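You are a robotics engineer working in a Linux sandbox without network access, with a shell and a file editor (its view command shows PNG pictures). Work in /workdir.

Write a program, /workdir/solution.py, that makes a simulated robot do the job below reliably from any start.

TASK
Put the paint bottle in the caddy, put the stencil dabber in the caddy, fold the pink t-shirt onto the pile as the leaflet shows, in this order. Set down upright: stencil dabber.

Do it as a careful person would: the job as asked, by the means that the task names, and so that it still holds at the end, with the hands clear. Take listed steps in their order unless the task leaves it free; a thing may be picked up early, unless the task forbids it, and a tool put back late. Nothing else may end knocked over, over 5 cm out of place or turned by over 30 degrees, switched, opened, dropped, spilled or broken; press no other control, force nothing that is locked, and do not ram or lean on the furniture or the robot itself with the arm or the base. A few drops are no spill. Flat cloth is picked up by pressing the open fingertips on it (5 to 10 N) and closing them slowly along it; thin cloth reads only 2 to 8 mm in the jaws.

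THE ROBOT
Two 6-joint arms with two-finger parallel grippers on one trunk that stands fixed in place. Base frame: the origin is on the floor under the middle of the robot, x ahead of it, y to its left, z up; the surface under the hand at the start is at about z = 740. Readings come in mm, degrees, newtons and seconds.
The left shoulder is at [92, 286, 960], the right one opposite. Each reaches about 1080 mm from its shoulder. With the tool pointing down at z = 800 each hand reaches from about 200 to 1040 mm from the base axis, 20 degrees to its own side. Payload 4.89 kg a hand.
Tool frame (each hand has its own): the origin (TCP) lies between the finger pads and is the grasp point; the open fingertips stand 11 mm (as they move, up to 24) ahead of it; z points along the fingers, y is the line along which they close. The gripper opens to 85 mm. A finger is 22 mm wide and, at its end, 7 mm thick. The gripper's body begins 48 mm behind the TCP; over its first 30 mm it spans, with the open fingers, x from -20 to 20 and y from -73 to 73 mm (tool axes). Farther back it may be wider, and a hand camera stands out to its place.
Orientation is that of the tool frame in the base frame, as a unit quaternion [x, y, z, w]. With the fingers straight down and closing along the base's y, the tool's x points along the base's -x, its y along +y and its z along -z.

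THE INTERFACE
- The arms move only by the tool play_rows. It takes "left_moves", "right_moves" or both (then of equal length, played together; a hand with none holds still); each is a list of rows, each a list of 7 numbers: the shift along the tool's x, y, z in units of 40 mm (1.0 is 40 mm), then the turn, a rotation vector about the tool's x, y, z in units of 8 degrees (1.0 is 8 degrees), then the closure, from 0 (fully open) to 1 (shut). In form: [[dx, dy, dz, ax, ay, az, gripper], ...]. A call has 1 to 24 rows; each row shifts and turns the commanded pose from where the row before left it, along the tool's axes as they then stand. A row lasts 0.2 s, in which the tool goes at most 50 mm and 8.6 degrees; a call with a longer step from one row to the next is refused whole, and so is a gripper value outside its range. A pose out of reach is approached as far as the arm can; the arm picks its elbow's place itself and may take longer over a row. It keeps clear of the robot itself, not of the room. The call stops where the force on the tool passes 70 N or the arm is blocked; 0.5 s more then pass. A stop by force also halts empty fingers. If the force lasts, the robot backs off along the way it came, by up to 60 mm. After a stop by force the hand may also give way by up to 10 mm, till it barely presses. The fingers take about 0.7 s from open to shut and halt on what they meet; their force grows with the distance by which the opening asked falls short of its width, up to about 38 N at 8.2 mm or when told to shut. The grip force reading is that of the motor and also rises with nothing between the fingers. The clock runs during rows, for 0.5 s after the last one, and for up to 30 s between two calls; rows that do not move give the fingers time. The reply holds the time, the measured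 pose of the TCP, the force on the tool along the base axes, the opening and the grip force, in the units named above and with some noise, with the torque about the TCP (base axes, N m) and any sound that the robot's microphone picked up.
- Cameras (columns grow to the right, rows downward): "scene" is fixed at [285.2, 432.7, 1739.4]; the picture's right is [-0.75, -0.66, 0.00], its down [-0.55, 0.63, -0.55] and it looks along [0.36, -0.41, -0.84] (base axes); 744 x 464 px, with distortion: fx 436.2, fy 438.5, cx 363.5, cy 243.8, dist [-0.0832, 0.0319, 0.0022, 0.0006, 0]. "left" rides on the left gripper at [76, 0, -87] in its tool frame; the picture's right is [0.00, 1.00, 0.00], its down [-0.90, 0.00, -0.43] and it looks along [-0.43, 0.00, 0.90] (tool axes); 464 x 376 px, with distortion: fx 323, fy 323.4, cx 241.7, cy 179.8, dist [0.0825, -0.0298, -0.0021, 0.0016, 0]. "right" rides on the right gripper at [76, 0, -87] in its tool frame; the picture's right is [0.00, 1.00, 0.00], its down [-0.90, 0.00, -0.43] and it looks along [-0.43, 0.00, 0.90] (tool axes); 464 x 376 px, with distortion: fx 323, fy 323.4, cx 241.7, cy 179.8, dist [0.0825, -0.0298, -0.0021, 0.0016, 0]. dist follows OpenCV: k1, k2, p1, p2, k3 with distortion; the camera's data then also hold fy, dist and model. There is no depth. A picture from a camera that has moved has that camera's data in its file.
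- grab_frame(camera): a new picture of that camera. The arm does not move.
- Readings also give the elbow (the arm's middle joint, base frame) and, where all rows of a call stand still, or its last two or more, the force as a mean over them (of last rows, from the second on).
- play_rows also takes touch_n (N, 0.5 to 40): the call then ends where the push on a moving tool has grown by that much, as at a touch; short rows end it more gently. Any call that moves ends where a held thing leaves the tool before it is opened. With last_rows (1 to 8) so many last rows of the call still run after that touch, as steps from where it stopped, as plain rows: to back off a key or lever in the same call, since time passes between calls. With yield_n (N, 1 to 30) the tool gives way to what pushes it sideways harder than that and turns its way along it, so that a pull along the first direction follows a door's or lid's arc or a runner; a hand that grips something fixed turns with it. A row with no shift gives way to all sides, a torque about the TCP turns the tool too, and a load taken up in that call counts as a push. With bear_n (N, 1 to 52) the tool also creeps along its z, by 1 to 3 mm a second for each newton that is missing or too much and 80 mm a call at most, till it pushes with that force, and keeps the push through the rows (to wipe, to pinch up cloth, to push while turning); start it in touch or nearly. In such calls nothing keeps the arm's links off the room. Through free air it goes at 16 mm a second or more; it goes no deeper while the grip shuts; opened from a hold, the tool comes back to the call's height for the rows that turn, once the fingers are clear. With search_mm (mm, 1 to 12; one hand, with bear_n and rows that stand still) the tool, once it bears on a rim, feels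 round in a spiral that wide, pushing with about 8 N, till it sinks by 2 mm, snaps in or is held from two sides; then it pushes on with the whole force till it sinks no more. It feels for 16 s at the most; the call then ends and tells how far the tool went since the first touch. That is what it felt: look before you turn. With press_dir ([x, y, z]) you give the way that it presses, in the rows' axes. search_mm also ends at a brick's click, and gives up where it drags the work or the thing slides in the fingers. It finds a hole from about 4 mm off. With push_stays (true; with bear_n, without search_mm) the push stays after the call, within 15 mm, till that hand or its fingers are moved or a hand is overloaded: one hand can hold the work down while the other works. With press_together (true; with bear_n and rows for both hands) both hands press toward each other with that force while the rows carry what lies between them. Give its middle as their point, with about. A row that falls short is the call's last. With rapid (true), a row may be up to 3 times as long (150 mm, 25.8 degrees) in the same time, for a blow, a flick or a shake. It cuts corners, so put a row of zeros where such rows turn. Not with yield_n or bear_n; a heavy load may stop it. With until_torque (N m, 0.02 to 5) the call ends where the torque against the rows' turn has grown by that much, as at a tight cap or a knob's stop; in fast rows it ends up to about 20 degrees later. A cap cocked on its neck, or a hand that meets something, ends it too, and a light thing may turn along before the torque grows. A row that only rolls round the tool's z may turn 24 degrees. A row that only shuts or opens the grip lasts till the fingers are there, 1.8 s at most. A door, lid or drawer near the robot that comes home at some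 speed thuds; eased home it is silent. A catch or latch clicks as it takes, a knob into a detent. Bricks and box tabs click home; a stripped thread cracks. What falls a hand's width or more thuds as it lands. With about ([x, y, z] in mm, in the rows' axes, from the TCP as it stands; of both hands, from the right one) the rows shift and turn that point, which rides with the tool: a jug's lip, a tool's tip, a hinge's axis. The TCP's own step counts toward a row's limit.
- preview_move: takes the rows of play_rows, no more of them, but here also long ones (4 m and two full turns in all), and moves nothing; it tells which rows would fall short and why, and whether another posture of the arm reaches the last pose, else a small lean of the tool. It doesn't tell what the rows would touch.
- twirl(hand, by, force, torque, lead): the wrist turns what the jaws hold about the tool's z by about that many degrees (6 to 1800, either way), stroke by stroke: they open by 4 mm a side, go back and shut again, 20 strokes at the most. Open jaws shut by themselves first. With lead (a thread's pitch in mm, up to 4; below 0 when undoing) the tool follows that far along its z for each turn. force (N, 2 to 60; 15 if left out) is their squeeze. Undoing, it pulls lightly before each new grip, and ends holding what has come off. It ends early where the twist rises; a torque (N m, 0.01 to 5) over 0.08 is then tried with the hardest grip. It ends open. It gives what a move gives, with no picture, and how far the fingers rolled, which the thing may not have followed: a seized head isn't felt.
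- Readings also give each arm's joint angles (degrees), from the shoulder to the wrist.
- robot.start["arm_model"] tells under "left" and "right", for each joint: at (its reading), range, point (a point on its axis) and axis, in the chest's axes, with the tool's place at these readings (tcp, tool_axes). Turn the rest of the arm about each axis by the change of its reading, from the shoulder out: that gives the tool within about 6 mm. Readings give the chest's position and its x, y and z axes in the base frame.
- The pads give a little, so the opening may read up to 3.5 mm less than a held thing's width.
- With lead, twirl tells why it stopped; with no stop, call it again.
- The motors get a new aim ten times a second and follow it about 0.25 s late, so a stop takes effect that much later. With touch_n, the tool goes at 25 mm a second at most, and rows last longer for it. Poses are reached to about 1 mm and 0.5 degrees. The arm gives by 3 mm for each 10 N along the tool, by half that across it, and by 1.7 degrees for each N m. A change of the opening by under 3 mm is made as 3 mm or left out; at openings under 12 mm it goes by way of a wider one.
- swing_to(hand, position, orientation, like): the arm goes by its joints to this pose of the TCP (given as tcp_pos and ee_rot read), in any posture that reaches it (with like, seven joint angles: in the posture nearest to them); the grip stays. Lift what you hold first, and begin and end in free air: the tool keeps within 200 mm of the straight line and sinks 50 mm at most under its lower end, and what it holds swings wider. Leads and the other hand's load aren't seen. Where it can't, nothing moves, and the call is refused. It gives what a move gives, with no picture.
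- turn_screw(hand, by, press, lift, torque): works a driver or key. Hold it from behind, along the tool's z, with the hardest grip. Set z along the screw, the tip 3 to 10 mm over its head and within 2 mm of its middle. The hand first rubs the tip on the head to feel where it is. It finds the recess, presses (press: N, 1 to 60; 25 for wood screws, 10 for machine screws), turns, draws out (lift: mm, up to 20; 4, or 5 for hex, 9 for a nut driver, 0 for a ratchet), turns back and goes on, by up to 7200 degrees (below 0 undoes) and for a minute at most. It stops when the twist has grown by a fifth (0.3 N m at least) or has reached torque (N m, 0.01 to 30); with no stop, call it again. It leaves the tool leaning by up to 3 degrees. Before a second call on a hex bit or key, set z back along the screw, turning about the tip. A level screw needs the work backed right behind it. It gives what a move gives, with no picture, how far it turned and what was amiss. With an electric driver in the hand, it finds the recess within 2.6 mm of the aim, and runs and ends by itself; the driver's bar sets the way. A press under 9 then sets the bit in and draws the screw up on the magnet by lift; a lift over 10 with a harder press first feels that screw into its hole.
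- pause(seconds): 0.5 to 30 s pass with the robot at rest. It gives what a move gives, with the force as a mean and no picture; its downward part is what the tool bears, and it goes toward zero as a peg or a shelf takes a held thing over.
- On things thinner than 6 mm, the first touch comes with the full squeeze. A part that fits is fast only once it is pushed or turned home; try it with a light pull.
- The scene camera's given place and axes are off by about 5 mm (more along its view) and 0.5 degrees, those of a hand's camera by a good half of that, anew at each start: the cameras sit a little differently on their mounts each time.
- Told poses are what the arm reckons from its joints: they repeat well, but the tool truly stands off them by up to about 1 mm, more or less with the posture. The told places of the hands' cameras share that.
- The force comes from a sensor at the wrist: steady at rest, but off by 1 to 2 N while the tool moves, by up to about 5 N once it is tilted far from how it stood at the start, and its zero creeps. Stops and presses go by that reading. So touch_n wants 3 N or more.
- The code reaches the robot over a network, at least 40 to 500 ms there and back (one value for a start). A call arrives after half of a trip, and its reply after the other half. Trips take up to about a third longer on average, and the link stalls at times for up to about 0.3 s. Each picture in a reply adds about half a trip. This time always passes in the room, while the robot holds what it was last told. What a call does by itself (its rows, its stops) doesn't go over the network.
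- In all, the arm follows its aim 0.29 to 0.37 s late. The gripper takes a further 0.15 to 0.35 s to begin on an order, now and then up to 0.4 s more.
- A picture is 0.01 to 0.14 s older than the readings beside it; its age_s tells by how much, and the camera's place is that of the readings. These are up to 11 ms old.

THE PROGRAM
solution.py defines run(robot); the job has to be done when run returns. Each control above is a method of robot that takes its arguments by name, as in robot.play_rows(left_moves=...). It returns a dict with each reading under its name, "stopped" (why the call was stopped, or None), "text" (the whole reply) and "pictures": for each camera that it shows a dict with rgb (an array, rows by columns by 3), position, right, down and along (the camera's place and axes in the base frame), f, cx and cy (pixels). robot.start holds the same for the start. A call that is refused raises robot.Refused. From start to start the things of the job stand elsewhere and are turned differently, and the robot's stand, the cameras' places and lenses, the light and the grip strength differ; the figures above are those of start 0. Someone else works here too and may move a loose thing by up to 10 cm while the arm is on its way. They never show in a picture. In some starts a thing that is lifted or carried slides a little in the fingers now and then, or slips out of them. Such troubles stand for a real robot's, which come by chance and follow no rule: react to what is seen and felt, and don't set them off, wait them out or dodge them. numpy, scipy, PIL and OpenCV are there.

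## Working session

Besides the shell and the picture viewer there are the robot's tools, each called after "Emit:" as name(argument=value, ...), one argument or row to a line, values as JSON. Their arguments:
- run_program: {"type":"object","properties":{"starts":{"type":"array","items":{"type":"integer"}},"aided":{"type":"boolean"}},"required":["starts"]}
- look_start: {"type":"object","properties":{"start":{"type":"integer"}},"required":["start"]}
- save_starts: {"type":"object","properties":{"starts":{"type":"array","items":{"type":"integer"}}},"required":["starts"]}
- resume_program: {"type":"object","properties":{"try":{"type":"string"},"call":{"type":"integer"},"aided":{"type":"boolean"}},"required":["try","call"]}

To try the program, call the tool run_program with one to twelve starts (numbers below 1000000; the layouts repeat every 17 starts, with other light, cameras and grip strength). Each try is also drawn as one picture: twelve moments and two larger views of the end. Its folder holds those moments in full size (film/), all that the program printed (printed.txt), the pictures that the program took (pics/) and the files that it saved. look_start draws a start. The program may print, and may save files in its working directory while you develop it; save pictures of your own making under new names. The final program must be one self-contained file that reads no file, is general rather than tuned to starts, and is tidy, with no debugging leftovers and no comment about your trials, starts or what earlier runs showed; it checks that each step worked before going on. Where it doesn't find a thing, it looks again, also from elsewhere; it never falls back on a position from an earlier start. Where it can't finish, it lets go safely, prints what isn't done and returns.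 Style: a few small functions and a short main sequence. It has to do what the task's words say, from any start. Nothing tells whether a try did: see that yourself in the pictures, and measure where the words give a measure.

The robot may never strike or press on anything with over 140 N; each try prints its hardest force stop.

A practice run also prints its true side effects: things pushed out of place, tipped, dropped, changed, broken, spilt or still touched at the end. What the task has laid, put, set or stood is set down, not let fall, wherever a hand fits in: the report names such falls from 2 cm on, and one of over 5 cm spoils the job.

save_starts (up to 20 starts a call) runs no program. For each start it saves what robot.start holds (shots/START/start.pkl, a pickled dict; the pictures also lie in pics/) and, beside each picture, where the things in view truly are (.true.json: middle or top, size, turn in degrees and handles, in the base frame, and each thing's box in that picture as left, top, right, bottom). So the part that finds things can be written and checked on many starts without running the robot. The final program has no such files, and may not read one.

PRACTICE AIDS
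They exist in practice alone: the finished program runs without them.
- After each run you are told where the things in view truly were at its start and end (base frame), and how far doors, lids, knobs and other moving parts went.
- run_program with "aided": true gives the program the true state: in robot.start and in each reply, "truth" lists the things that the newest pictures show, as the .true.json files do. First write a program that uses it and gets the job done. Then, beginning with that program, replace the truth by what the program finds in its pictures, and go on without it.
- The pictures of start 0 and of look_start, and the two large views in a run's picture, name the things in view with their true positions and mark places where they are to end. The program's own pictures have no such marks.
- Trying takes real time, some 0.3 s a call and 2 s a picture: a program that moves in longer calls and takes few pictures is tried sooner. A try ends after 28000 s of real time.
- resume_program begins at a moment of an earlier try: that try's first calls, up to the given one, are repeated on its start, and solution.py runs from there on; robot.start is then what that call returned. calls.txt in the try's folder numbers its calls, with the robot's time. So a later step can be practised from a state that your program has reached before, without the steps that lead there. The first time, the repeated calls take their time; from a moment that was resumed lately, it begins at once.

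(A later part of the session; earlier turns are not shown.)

View /tmp/m.png

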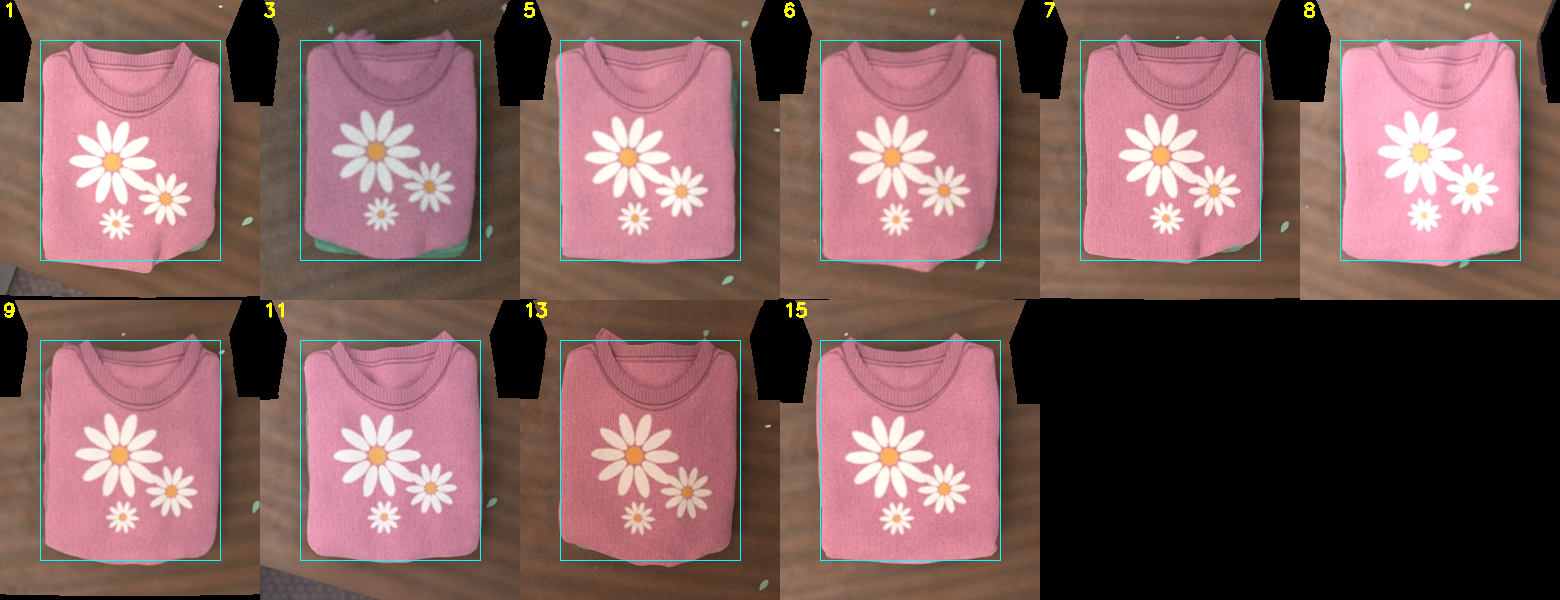

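```bash
cd /workdir; ls dev; wc -l dev/p*.py
```

```text
H
L
S
base.py
build.py
cam.py
dbg.py
e1.py
e2.py
e3.py
e4.py
e5.py
e6.py
e7.py
e8.py
film.py
lib4.py
lib6.py
mk.py
mkres.py
mont.py
p1_core.py
p2_see.py
p3_stow.py
p4_fold.py
p4_foldgrip.bak
p5_main.py
res.py
sub.py
t1.py
t2.py
t3.py
t4.py
t5.py
t6.py
t7.py
v0.py
v1.py
v2.py
v3.py
v4.py
v5.py
v6.py
v7.py
v8.py
v9.py
vis.py
  174 dev/p1_core.py
  123 dev/p2_see.py
  207 dev/p3_stow.py
  434 dev/p4_fold.py
   25 dev/p5_main.py
  963 total
```

```bash
cd /workdir/dev; cat p1_core.py p2_see.py
```

```text
"""Puts the paint bottle and the stencil dabber in the caddy, then folds the pink t-shirt onto the pile.

Lengths are in mm and angles in degrees. All things are found with the two hand cameras.
"""
from collections import namedtuple

import cv2
import numpy as np
from scipy.interpolate import PchipInterpolator
from scipy.optimize import least_squares, minimize
from scipy.spatial.transform import Rotation

TABLE = 740.0
UP = np.array([0.0, 0.0, 1.0])
HANDS = ("left", "right")
SHOULDER = {"left": np.array([60.0, 420.0, 960.0]), "right": np.array([60.0, -420.0, 960.0])}
REST = {"left": np.array([420.0, 380.0, 1060.0]), "right": np.array([520.0, -380.0, 1060.0])}
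TIP = 24.0  # how far the shut fingertips stand ahead of the TCP
SHUT, OPEN = 0.0, 85.0


class Trouble(Exception):
    """A step that could not be done."""


# ---------------------------------------------------------------- geometry

def turn(axis, angle):
    return Rotation.from_rotvec(np.radians(angle) * np.asarray(axis, float)).as_matrix()


def heading(vector):
    return np.degrees(np.arctan2(vector[1], vector[0]))


class Frame:
    """A place on the table: u runs along its heading, v to the left, z up from the table top."""

    def __init__(self, origin, yaw=0.0):
        self.origin, self.yaw = np.array([origin[0], origin[1], TABLE]), yaw
        self.axes = turn(UP, yaw)

    def __call__(self, u=0.0, v=0.0, z=0.0):
        return self.origin + self.axes @ [u, v, z]

    def local(self, points):
        return ((points - self.origin) @ self.axes)[..., :2]


def tool(yaw=0.0, lean=0.0):
    """Fingers down, closing across the heading yaw, with their tips leaning along it."""
    return turn(UP, yaw) @ turn([0, 1, 0], 180 - lean)


def edge_tool(frame, pitch, splay, roll):
    """Fingers above and below a cloth's near edge, pointing along u and down by pitch."""
    return frame.axes @ turn([0, 1, 0], pitch) @ turn(UP, splay) @ turn([1, 0, 0], roll - 90) @ tool(0, 90)


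def on_tips(place, axes, gap=None):
    """The waypoint that brings the middle of the shut fingertips to a place."""
    return place - TIP * axes[:, 2], axes, gap


def in_reach(hand, position, axes):
    """Whether the arm takes this pose with its elbow still bent."""
    wrist = position - 242 * axes[:, 2] - SHOULDER[hand]
    aside = np.degrees(np.arcsin(min(1, 127 / np.hypot(*wrist[:2]))))
    normal = turn(UP, heading(wrist) + (aside if hand == "left" else -aside))[:, 1]
    link = np.cross(axes[:, 2], normal)
    span = wrist - 100 * link / np.linalg.norm(link)
    return np.linalg.norm(span - normal * (span @ normal)) < 803


def reaching(hand, places, yaw):
    """Fingers down and headed along yaw, leaning away from the shoulder as little as reaches all the places."""
    across = turn(UP, heading(places[-1] - SHOULDER[hand]))[:, 1]
    leans = [turn(across, -lean) @ tool(yaw) for lean in range(0, 45, 3)]
    return next((axes for axes in leans if all(in_reach(hand, *on_tips(place, axes)[:2]) for place in places)), leans[-1])


def curve(points, count):
    """Samples of a smooth path through points, slower at both ends."""
    points = np.array(points, float)
    length = np.r_[0, np.cumsum(np.linalg.norm(np.diff(points[:, :2], axis=0), axis=1))]
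    t = np.arange(1, count + 1) / count
    return PchipInterpolator(length, points)((t - 0.11 * np.sin(2 * np.pi * t)) * length[-1])


# ---------------------------------------------------------------- motion

class Rig:
    """Moves the hands through waypoints (position, axes, gap), where None keeps what was before."""

    def __init__(self, robot):
        self.robot, self.reply = robot, robot.start
        self.aim = {hand: (*self.pose(hand), OPEN) for hand in HANDS}
        self.trim = {hand: np.zeros(6) for hand in HANDS}  # how each camera sits off its told mount
        self.load = {hand: [] for hand in HANDS}  # the convex parts of what each hand carries, in its tool frame

    def pose(self, hand):
        return np.array(self.reply[hand + "_tcp_pos"]), Rotation.from_quat(self.reply[hand + "_ee_rot"]).as_matrix()

    def gap(self, hand):
        return self.reply[hand + "_finger_gap"]

    def push(self, hand):
        return self.reply[hand + "_contact_force"][2]

    def rows(self, ways, step, swing):
        """The rows that take the hands along their ways together, and where each hand ends."""
        at, rows = {hand: self.aim[hand] for hand in ways}, {hand: [] for hand in ways}
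        for goals in zip(*ways.values()):
            goals = {hand: [old if new is None else new for old, new in zip(at[hand], (*goal, None, None, None))]
                     for hand, goal in zip(ways, goals)}
            spins = {hand: Rotation.from_matrix(at[hand][1].T @ goals[hand][1]).as_rotvec() for hand in ways}
            count = int(max(max(np.linalg.norm(goals[hand][0] - at[hand][0]) / step,
                                np.degrees(np.linalg.norm(spins[hand])) / swing) for hand in ways)) + 1
            for hand in ways:
                (start, axes, gap), (end, _, last_gap) = at[hand], goals[hand]
                for k in range(count):
                    now = axes @ Rotation.from_rotvec(spins[hand] * k / count).as_matrix()
                    rows[hand].append([*(now.T @ (end - start) / count / 40), *(np.degrees(spins[hand]) / count / 8),
                                       1 - np.clip(gap + (last_gap - gap) * (k + 1) / count, SHUT, OPEN) / OPEN])
            at = goals
        return {hand + "_moves": np.array(rows[hand]).tolist() for hand in ways}, at

    def reaches(self, **ways):
        """Whether the hands could go these ways without meeting the robot; nothing moves."""
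        return "every row is in reach" in self.robot.preview_move(**self.rows(ways, 1e4, 360)[0])["text"]

    def move(self, step=48.0, touch=None, **ways):
        """Plays the ways at up to step mm a row. Tells whether all hands got to their ends."""
        rows, ends = self.rows(ways, step, 8.4)
        count = len(next(iter(rows.values())))
        for part in np.array_split(np.arange(count), -(-count // 24)):
            played = {name: moves[part[0]:part[-1] + 1] for name, moves in rows.items()}
            self.reply = self.robot.play_rows(**played, **({"touch_n": touch} if touch else {}))
            if self.reply["stopped"] or "short" in self.reply["text"]:
                break
        arrived = not self.reply["stopped"] and all(np.linalg.norm(self.pose(hand)[0] - ends[hand][0]) < 8 for hand in ways)
        for hand in ways:
            pressing = arrived and self.push(hand) > 3
            self.aim[hand] = (*(ends[hand][:2] if pressing else self.pose(hand)), OPEN * (1 - played[hand + "_moves"][-1][6]))
        return arrived

    def must(self, what, step=48.0, **ways):
        if not self.move(step, **ways):
            raise Trouble(f"the hands stopped short of {what}")

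    def grip(self, **gaps):
        self.move(**{hand: [(None, None, gap)] for hand, gap in gaps.items()})

    def rise(self, height, *hands):
        """Lifts the hands until they are at least this high over the table, drawing a stretched arm in."""
        ways = {}
        for hand in hands:
            position, axes = self.pose(hand)
            if position[2] < TABLE + height - 5:
                goals = [Frame(position, heading(position - SHOULDER[hand]))(-back, 0, height) for back in range(0, 100, 10)]
                ways[hand] = [(next((goal for goal in goals if in_reach(hand, goal, axes)), goals[-1]),)]
        if ways:
            self.move(**ways)

    def travel(self, hand, position, axes):
        """Takes a hand high over the table to a pose, by way of its resting place if it cannot go straight."""
        way = [(position, axes, None if self.load[hand] else OPEN), (), ()]
        self.rise(190, hand)
        if not self.move(**{hand: way}):
            self.move(**{hand: [(REST[hand], tool())] + way})

    def park(self, hand):
        if np.linalg.norm(self.pose(hand)[0] - REST[hand]) > 10:
            self.travel(hand, REST[hand], tool())

# ---------------------------------------------------------------- seeing

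class View:
    """A new picture of a hand camera, with a mask for each colour and one for what the hand itself hides."""

    def __init__(self, rig, hand):
        picture = rig.robot.grab_frame(camera=hand)["pictures"][hand]
        self.told = np.array(picture["position"]), np.array([picture["right"], picture["down"], picture["along"]]).T
        self.lens = np.array([[picture["f"], 0, picture["cx"]], [0, picture["fy"], picture["cy"]], [0, 0, 1]])
        self.distortion, self.size = np.array(picture["dist"], float), picture["rgb"].shape[:2]
        self.mount(np.zeros(6))
        position, axes = rig.pose(hand)
        self.hidden = self.silhouette([position + part @ axes.T for part in finger_shapes(rig.gap(hand)) + rig.load[hand]])
        self.hidden[:3] = self.hidden[-3:] = self.hidden[:, :3] = self.hidden[:, -3:] = True
        self.masks = {name: mask & ~self.hidden for name, mask in colour_masks(picture["rgb"]).items()}
        self.mount(rig.trim[hand])

    def mount(self, trim):
        eye, axes = self.told
        self.eye, self.axes = eye + axes @ trim[:3], axes @ Rotation.from_rotvec(np.radians(trim[3:])).as_matrix()

    def pixels(self, points):
        seen = (points - self.eye) @ self.axes
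        rays = np.clip(seen / np.maximum(seen[:, 2:], 1), -1.5, 1.5)
        rays[:, 2] = 1
        return cv2.projectPoints(rays, np.zeros(3), np.zeros(3), self.lens, self.distortion)[0][:, 0]

    def points(self, pixels, height):
        """Where these pixels lie, if they are so high over the table."""
        flat = cv2.undistortPoints(np.array(pixels, float).reshape(-1, 1, 2), self.lens, self.distortion)[:, 0]
        rays = np.c_[flat, np.ones(len(flat))] @ self.axes.T
        return self.eye + rays * (TABLE + height - self.eye[2]) / np.minimum(rays[:, 2:], -1e-3)

    def silhouette(self, parts):
        mask = np.zeros(self.size, np.uint8)
        for part in parts:
            cv2.fillConvexPoly(mask, cv2.convexHull((self.pixels(part) * 8).astype(np.int32)), 1, shift=3)
        return mask > 0

    def blobs(self, colour, least):
        """The patches of a colour with at least so many pixels, largest first."""
        _, labels, stats, _ = cv2.connectedComponentsWithStats(morph(self.masks[colour], cv2.MORPH_OPEN, 3).astype(np.uint8))
        return [labels == k for k in 1 + np.argsort(-stats[1:, 4]) if stats[k, 4] >= least]

    def rim(self, colour):
        """The pixels along the free outline of the largest patch of a colour."""
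        for blob in self.blobs(colour, 1500)[:1]:
            line = np.vstack(cv2.findContours(blob.astype(np.uint8), cv2.RETR_EXTERNAL, cv2.CHAIN_APPROX_NONE)[0])[:, 0]
            return line[~morph(self.hidden, cv2.MORPH_DILATE, 7)[line[:, 1], line[:, 0]]]
        return np.zeros((0, 2))


def morph(mask, operation, size):
    return cv2.morphologyEx(mask.astype(np.uint8), operation, np.ones((size, size), np.uint8)) > 0


def finger_shapes(gap):
    inner, tip = gap / 2, 26 - 12 * (gap / OPEN) ** 2.5
    pad = [(x, y, z) for x in (-14, 14) for y, z in ((inner - 3, tip), (inner + 11, tip), (inner + 24, tip - 30), (inner - 3, -45))]
    link = [(x, y, z) for x in (-20, 20) for y, z in ((inner + 30, tip - 45), (75, -55), (inner, -55))]
    return [np.array(pad + link) * [1, side, 1] for side in (1, -1)]


def colour_masks(rgb):
    """Sorts the pixels by their logarithmic tint; the two small things are told by how they differ from the table."""
    r, g, b = np.moveaxis(np.log(cv2.GaussianBlur(rgb.astype(np.float32), (0, 0), 0.8) + 1), -1, 0)
    red, blue = r - g, b - g
    wood = (red - blue > 0.25) & (red > 0.1) & (blue < -0.06)
    pink = (red + blue > 0.26) & (blue > -0.06) & (red > 0.17) & (r > 4.25)
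    lighter, redder, bluer = (x - np.median(x[wood] if wood.any() else x) for x in (g, red, blue))
    caddy = (blue - red > 0.3) & (blue > 0.1) & (red < -0.18)
    dull = (lighter < 0.3) & (bluer > 0.13) & (redder > -0.45) & (redder + bluer < 0.13)
    return {"wood": wood, "pink": pink, "caddy": caddy,
            "floor": (np.abs(red - blue) < 0.25) & (red + blue < 0.26) & (red > -0.08),
            "green": (red < -0.08) & (blue < 0.1 * red - 0.02),
            "foam": dull, "label": dull & (bluer - redder > 0.52),
            "paint bottle": (lighter > 0.25) & (redder < -0.12) & (redder > -0.42) & (bluer > 0.09) & (redder + bluer < 0.05),
            "stencil dabber": morph((bluer < 0.2 * lighter - 0.115) & (redder > -0.3) & (lighter > -0.6), cv2.MORPH_CLOSE, 7)}


def look(rig, hand, target, height, yaw=0.0, tilt=0.0):
    """A view of a place from so high over the table; the camera tilts further where the arm is too short."""
    for tilt in np.arange(tilt, 50, 4):
        axes = tool(yaw, tilt - 25.5)
        eye = Frame(target, yaw)(-height * np.tan(np.radians(tilt)), 0, height)
        position = eye - axes @ [76, 0, -87]
        if in_reach(hand, position, axes):
            break
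    rig.travel(hand, position, axes)
    return View(rig, hand)


def outline(views, colour, height):
    rims = [(view, view.rim(colour)) for view in views]
    return np.vstack([np.zeros((0, 3))] + [view.points(rim, height) for view, rim in rims if len(rim)])


def distances(points, polygon):
    sides = np.roll(polygon, -1, axis=0) - polygon
    offsets = points[:, None] - polygon
    along = np.clip((offsets * sides).sum(-1) / (sides * sides).sum(-1), 0, 1)
    return np.linalg.norm(offsets - along[..., None] * sides, axis=-1).min(1)


def fit_outline(points, polygon, guess, scales=(30, 8, 2)):
    """The frame that lays the polygon on the points, and the share of them that it explains."""
    pose = [*guess.origin[:2], guess.yaw]
    for scale in scales:
        pose = least_squares(lambda p: distances(Frame(p, p[2]).local(points[::2]), polygon), pose,
                             loss="cauchy", f_scale=scale, x_scale=[1, 1, 0.2]).x
    frame = Frame(pose, pose[2])
    return frame, np.mean(distances(frame.local(points), polygon) < 5)


def bounding_box(points, yaw):
    """The smallest rectangle round the points: its middle, headed near yaw, its length and its width."""
    frame = Frame(points.mean(0), yaw)
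    middle, (length, width), angle = cv2.minAreaRect(frame.local(points).astype(np.float32))
    quarters = round(angle / 90)
    length, width = (width, length) if quarters % 2 else (length, width)
    return Frame(frame(*middle), yaw + angle - 90 * quarters), length, width
```

```bash
cd /workdir/dev; cat p3_stow.py p5_main.py
```

```text
# ---------------------------------------------------------------- the bottle and the dabber

Thing = namedtuple("Thing", "name dark_part profile grip_height grip_width")  # the profile lists (height, radius)
Sighting = namedtuple("Sighting", "frame upright score")
BOTTLE = Thing("paint bottle", "label", [(0, 17.5), (58, 17.5), (67, 11.5), (84, 11.5)], 52, 35)
DABBER = Thing("stencil dabber", "foam", [(0, 20), (18, 20), (19, 8), (37, 8), (42, 13), (51, 13), (56, 8)], 46, 25.5)
CADDY = Thing("caddy", None, None, None, None)
CADDY_INSIDE, CADDY_FLOOR, CADDY_RIM = np.array([65.0, 40.0]), 4.0, 35.0
SEARCH = [(600, 160), (820, 160), (600, -60), (600, 380), (820, 380), (820, -60), (440, 160)]


def shapes(thing, upright):
    """Convex parts in the thing's own frame; a lying one points along u, with its foot at the origin."""
    if thing is CADDY:
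        return [np.array([(i * u, j * v, z) for i in (1, -1) for j in (1, -1)
                          for u, v in ((70, 38), (68, 43), (63, 45)) for z in (0, CADDY_RIM)], float)]
    around = np.radians(np.arange(0, 360, 24))
    rings = [np.c_[r * np.cos(around), r * np.sin(around), np.full(len(around), z)] for z, r in thing.profile]
    if not upright:
        rings = [ring[:, [2, 1, 0]] + thing.profile[0][1] * UP for ring in rings]
    return [np.vstack(pair) for pair in zip(rings, rings[1:])]


def match(view, blob, parts, frame, free):
    """How well a shape at this frame covers a patch, from 0 to 1, and its area. The free pixels may fill it too."""
    model = view.silhouette([frame.origin + part @ frame.axes.T for part in parts]) & ~view.hidden
    return np.count_nonzero(model & (blob | free)) / np.count_nonzero(model | blob), np.count_nonzero(model)


def sight(view, thing):
    """Where the view shows the thing, standing or lying, or None. Only the caddy may be partly hidden."""
    if thing is CADDY:
        free, stances = view.masks[BOTTLE.name] | view.masks[DABBER.name] | view.masks["foam"], [(True, range(0, 180, 20))]
    else:
        free, stances = morph(view.masks[thing.dark_part] | view.masks[thing.name], cv2.MORPH_CLOSE, 5), [(True, [0]), (False, range(0, 360, 20))]
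    border, found = morph(view.hidden, cv2.MORPH_DILATE, 3), []
    for blob in view.blobs(thing.name, 150)[:5]:
        for upright, yaws in stances if thing is CADDY or np.count_nonzero(blob & border) < 5 else ():
            parts = shapes(thing, upright)
            middle = np.vstack(parts[-2:] if thing is BOTTLE else parts).mean(0)
            centre = view.points(np.argwhere(blob).mean(0)[::-1], middle[2])[0]

            def placed(pose):
                return Frame(Frame(centre[:2] + pose[:2], pose[2])(-middle[0]), pose[2])

            def misfit(pose):
                return -match(view, blob, parts, placed(pose), free)[0]

            first = min((np.array([0.0, 0.0, yaw]) for yaw in yaws), key=misfit)
            if misfit(first) < -0.35:
                best = minimize(misfit, first, method="Nelder-Mead", options={
                    "initial_simplex": first + np.vstack([np.zeros(3), np.diag([8, 8, 10])]), "xatol": 0.4, "fatol": 0.01})
                share, area = match(view, blob, parts, placed(best.x), free)
                if share > (0.66 if upright else 0.76):
                    found.append(Sighting(placed(best.x), upright, share + 0.2 * np.log(area) + 0.06 * upright))
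    return max(found, key=lambda seen: seen.score, default=None)


def find(rig, thing, last=None):
    """Looks where the thing was last seen, then all over the table, and confirms it from straight above."""
    for place in ([last.origin] if last else []) + SEARCH:
        for height in (400, 320, 320):
            seen = sight(look(rig, "left", Frame(place)(35), height), thing)
            if not seen:
                break
            if height < 400 and np.linalg.norm(seen.frame.origin - place) < 20:
                return seen
            place = seen.frame.origin
    raise Trouble(f"the {thing.name} was not found")


def lean_for(places, height):
    """The least lean with which the left hand reaches all these frames."""
    return next((lean for lean in range(0, 40, 3)
                 if all(in_reach("left", place(0, 0, height), tool(place.yaw, lean)) for place in places)), 40)


def outward(point):
    return Frame(point, heading(point - SHOULDER["left"]))


def pick(rig, thing, place, lean):
    """Takes a standing thing from above, looking again on the way down. Tells whether it is held."""
    axes = tool(place.yaw, lean)
    rig.rise(190, "left")
    for height in (200, 113):
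        before = (height - 95) * np.tan(np.radians(lean))
        rig.must(f"the {thing.name}", left=[(place(-before, 0, height), axes, OPEN), (), ()])
        seen = sight(View(rig, "left"), thing)
        if not seen or not seen.upright or np.linalg.norm(seen.frame.origin - place.origin) > 15:
            return False
        place = seen.frame
    narrowed = [(place(0, 0, 113), None, thing.grip_width + 24), (), (place(0, 0, thing.grip_height),)]
    if rig.move(5, touch=7, left=narrowed):
        rig.grip(left=SHUT)
    return holds(rig)


def holds(rig):
    return rig.aim["left"][2] < 1 and rig.gap("left") > 14


def set_down(rig, place, axes, height):
    """Lowers what the left hand holds till it stands, lets go and lifts clear."""
    rig.move(20, left=[(place(0, 0, height + 22), axes)])
    rig.move(4, touch=4, left=[(place(0, 0, height - 12),)])
    rig.grip(left=rig.gap("left") + 14)
    rig.rise(150, "left")


def carry(rig, thing, caddy, spot, lean):
    """Takes the held thing low over the table to a spot in the caddy and sets it down there."""
    height = thing.grip_height + 68
    rig.move(20, left=[(np.r_[rig.pose("left")[0][:2], TABLE + height],)])
    for _ in range(3):
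        place = outward(caddy(spot))
        if not holds(rig) or not rig.move(24, left=[(place(0, 0, height), tool(place.yaw, lean)), (), ()]):
            return
        view = View(rig, "left")
        clear = ~morph(view.hidden | view.masks[BOTTLE.name], cv2.MORPH_DILATE, 25)
        expected, blue = view.silhouette([caddy.origin + shapes(CADDY, True)[0] @ caddy.axes.T]), view.masks["caddy"]
        if np.count_nonzero(clear & expected & blue) > 0.8 * np.count_nonzero(clear & (expected | blue)):
            return set_down(rig, place, tool(place.yaw, lean), thing.grip_height + CADDY_FLOOR)
        caddy = facing(find(rig, CADDY, caddy).frame, caddy.yaw)
    raise Trouble("the caddy would not stay in place")


def facing(frame, yaw):
    """The frame, turned half round if that brings its heading nearer to yaw."""
    return Frame(frame.origin, yaw + (frame.yaw - yaw + 90) % 180 - 90)


def free_spot(rig):
    """The place well in reach, headed outward, that has most bare table round it."""
    view = look(rig, "left", (700, 280), 480)
    bare = morph(view.masks["wood"], cv2.MORPH_CLOSE, 9) & ~morph(view.masks[DABBER.name], cv2.MORPH_OPEN, 7) & ~view.hidden
    room = cv2.distanceTransform(bare.astype(np.uint8), cv2.DIST_L2, 3).ravel()
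    places = view.points(np.argwhere(np.ones(view.size))[:, ::-1], 0)
    handy = np.abs(np.linalg.norm((places - SHOULDER["left"])[:, :2], axis=1) - 640) < 140
    return outward(places[np.argmax(room * handy)])


def take_lying(rig, thing, lying, along, lean):
    """Takes and lifts a fallen thing so far from its foot, the fingers leaning toward it. Returns their heading, or None."""
    place, width = outward(lying(along + 14 * np.tan(np.radians(lean)))), 2 * np.interp(along, *zip(*thing.profile))
    yaw = place.yaw + np.clip((lying.yaw - place.yaw) % 360 - 180, -145, 145)
    axes = tool(yaw, lean) if lean else reaching("left", [place(0, 0, 130)], yaw)
    rig.travel("left", place(-100, 0, 200), tool(place.yaw))
    rig.must(f"the {thing.name}", left=[(place(-50, 0, 180), axes), (place(0, 0, 130), None, width + 18), (), ()])
    rig.move(5, touch=5, left=[(place(0, 0, 15),)])
    if rig.pose("left")[0][2] < TABLE + 40:
        rig.move(left=[(rig.pose("left")[0] + 3 * UP,)])
        rig.grip(left=SHUT)
    if abs(rig.gap("left") - width) > 2.2:
        rig.grip(left=width + 18)
    rig.move(20, left=[(place(0, 0, 125),)])
    return yaw if holds(rig) else None


def stand_up(rig, thing, lying, along):
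    """Lays a fallen thing on a free spot with its foot outward, takes it again aslant and stands it there."""
    spot = free_spot(rig)
    yaw = take_lying(rig, thing, lying, along, 0)
    if yaw is None:
        return lying
    axes, place = turn(UP, spot.yaw - yaw) @ rig.aim["left"][1], Frame(spot(70 - along))
    rig.move(24, left=[(place(0, 0, 135), axes)])
    set_down(rig, place, axes, 28)
    seen = find(rig, thing, spot)
    if not seen.upright and take_lying(rig, thing, seen.frame, thing.grip_height - 4, 38) is not None:
        upright = tool(spot.yaw + 135, -52)
        rig.move(24, left=[(spot(0, 0, 150), tool(spot.yaw + 65)), (spot(0, 0, 110), upright)])
        set_down(rig, spot, upright, thing.grip_height + 7)
        rig.move(left=[(spot(0, 0, 200), tool(spot.yaw + 65), OPEN)])
    return spot


def stow(rig, thing, other, known):
    """Stands the thing in the caddy, in the end that leaves most room for the other one."""
    rig.park("right")
    for attempt in range(8):
        for each in (CADDY, other, thing):
            seen = find(rig, each, known.get(each.name))
            known[each.name] = seen.frame
        caddy, neighbour = known[CADDY.name], known[other.name].origin
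        inside = caddy.local(seen.frame.origin)
        if seen.upright and np.all(np.abs(inside) < CADDY_INSIDE - 12) and (thing is DABBER or abs(inside[0]) > 15):
            return
        if not seen.upright:
            known[thing.name] = stand_up(rig, thing, seen.frame, (thing.grip_height - 4, 10)[attempt % 2])
            continue
        spot = -31 * np.sign(caddy.local(neighbour)[0] or 1)
        wall = caddy(*np.clip(inside, -CADDY_INSIDE, CADDY_INSIDE))
        nearest = min((neighbour, wall) if np.any(np.abs(inside) > CADDY_INSIDE) else (neighbour,),
                      key=lambda point: np.linalg.norm(point - seen.frame.origin)) - seen.frame.origin
        place = outward(seen.frame.origin)
        if np.linalg.norm(nearest) < 110:
            place = facing(Frame(place.origin, heading(nearest)), place.yaw)
        lean = lean_for([place, outward(caddy(spot))], 130)
        if pick(rig, thing, place, lean):
            rig.load["left"] = [(part * [1.15, 1.15, 1] - thing.grip_height * UP) @ rig.pose("left")[1] for part in shapes(thing, True)]
            carry(rig, thing, caddy, spot, lean)
            known[thing.name], rig.load["left"] = Frame(rig.pose("left")[0]), []
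        rig.grip(left=max(rig.aim["left"][2], 50))
    raise Trouble(f"the {thing.name} would not stand in the caddy")


# ---------------------------------------------------------------- the job

def let_go(rig):
    """Lowers whatever is still held till it touches, opens the hands and lifts them clear."""
    holding = [hand for hand in HANDS if rig.aim[hand][2] < 1 and rig.gap(hand) > 0.8]
    if holding:
        rig.move(10, touch=5, **{hand: [(np.r_[rig.pose(hand)[0][:2], TABLE + 28],)] for hand in holding})
        rig.grip(**{hand: rig.gap(hand) + 25 for hand in holding})
    rig.rise(190, *HANDS)


def run(robot):
    rig, known = Rig(robot), {}
    steps = [("put the paint bottle in the caddy", lambda: stow(rig, BOTTLE, DABBER, known)),
             ("put the stencil dabber in the caddy", lambda: stow(rig, DABBER, BOTTLE, known)),
             ("fold the pink t-shirt onto the pile", lambda: fold_shirt(rig, known[CADDY.name]))]
    for number, (_, step) in enumerate(steps):
        try:
            step()
        except (Trouble, robot.Refused) as trouble:
            let_go(rig)
            print(f"Not done: {'; '.join(name for name, _ in steps[number:])} ({trouble}).")
            return
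    print("Done.")
```

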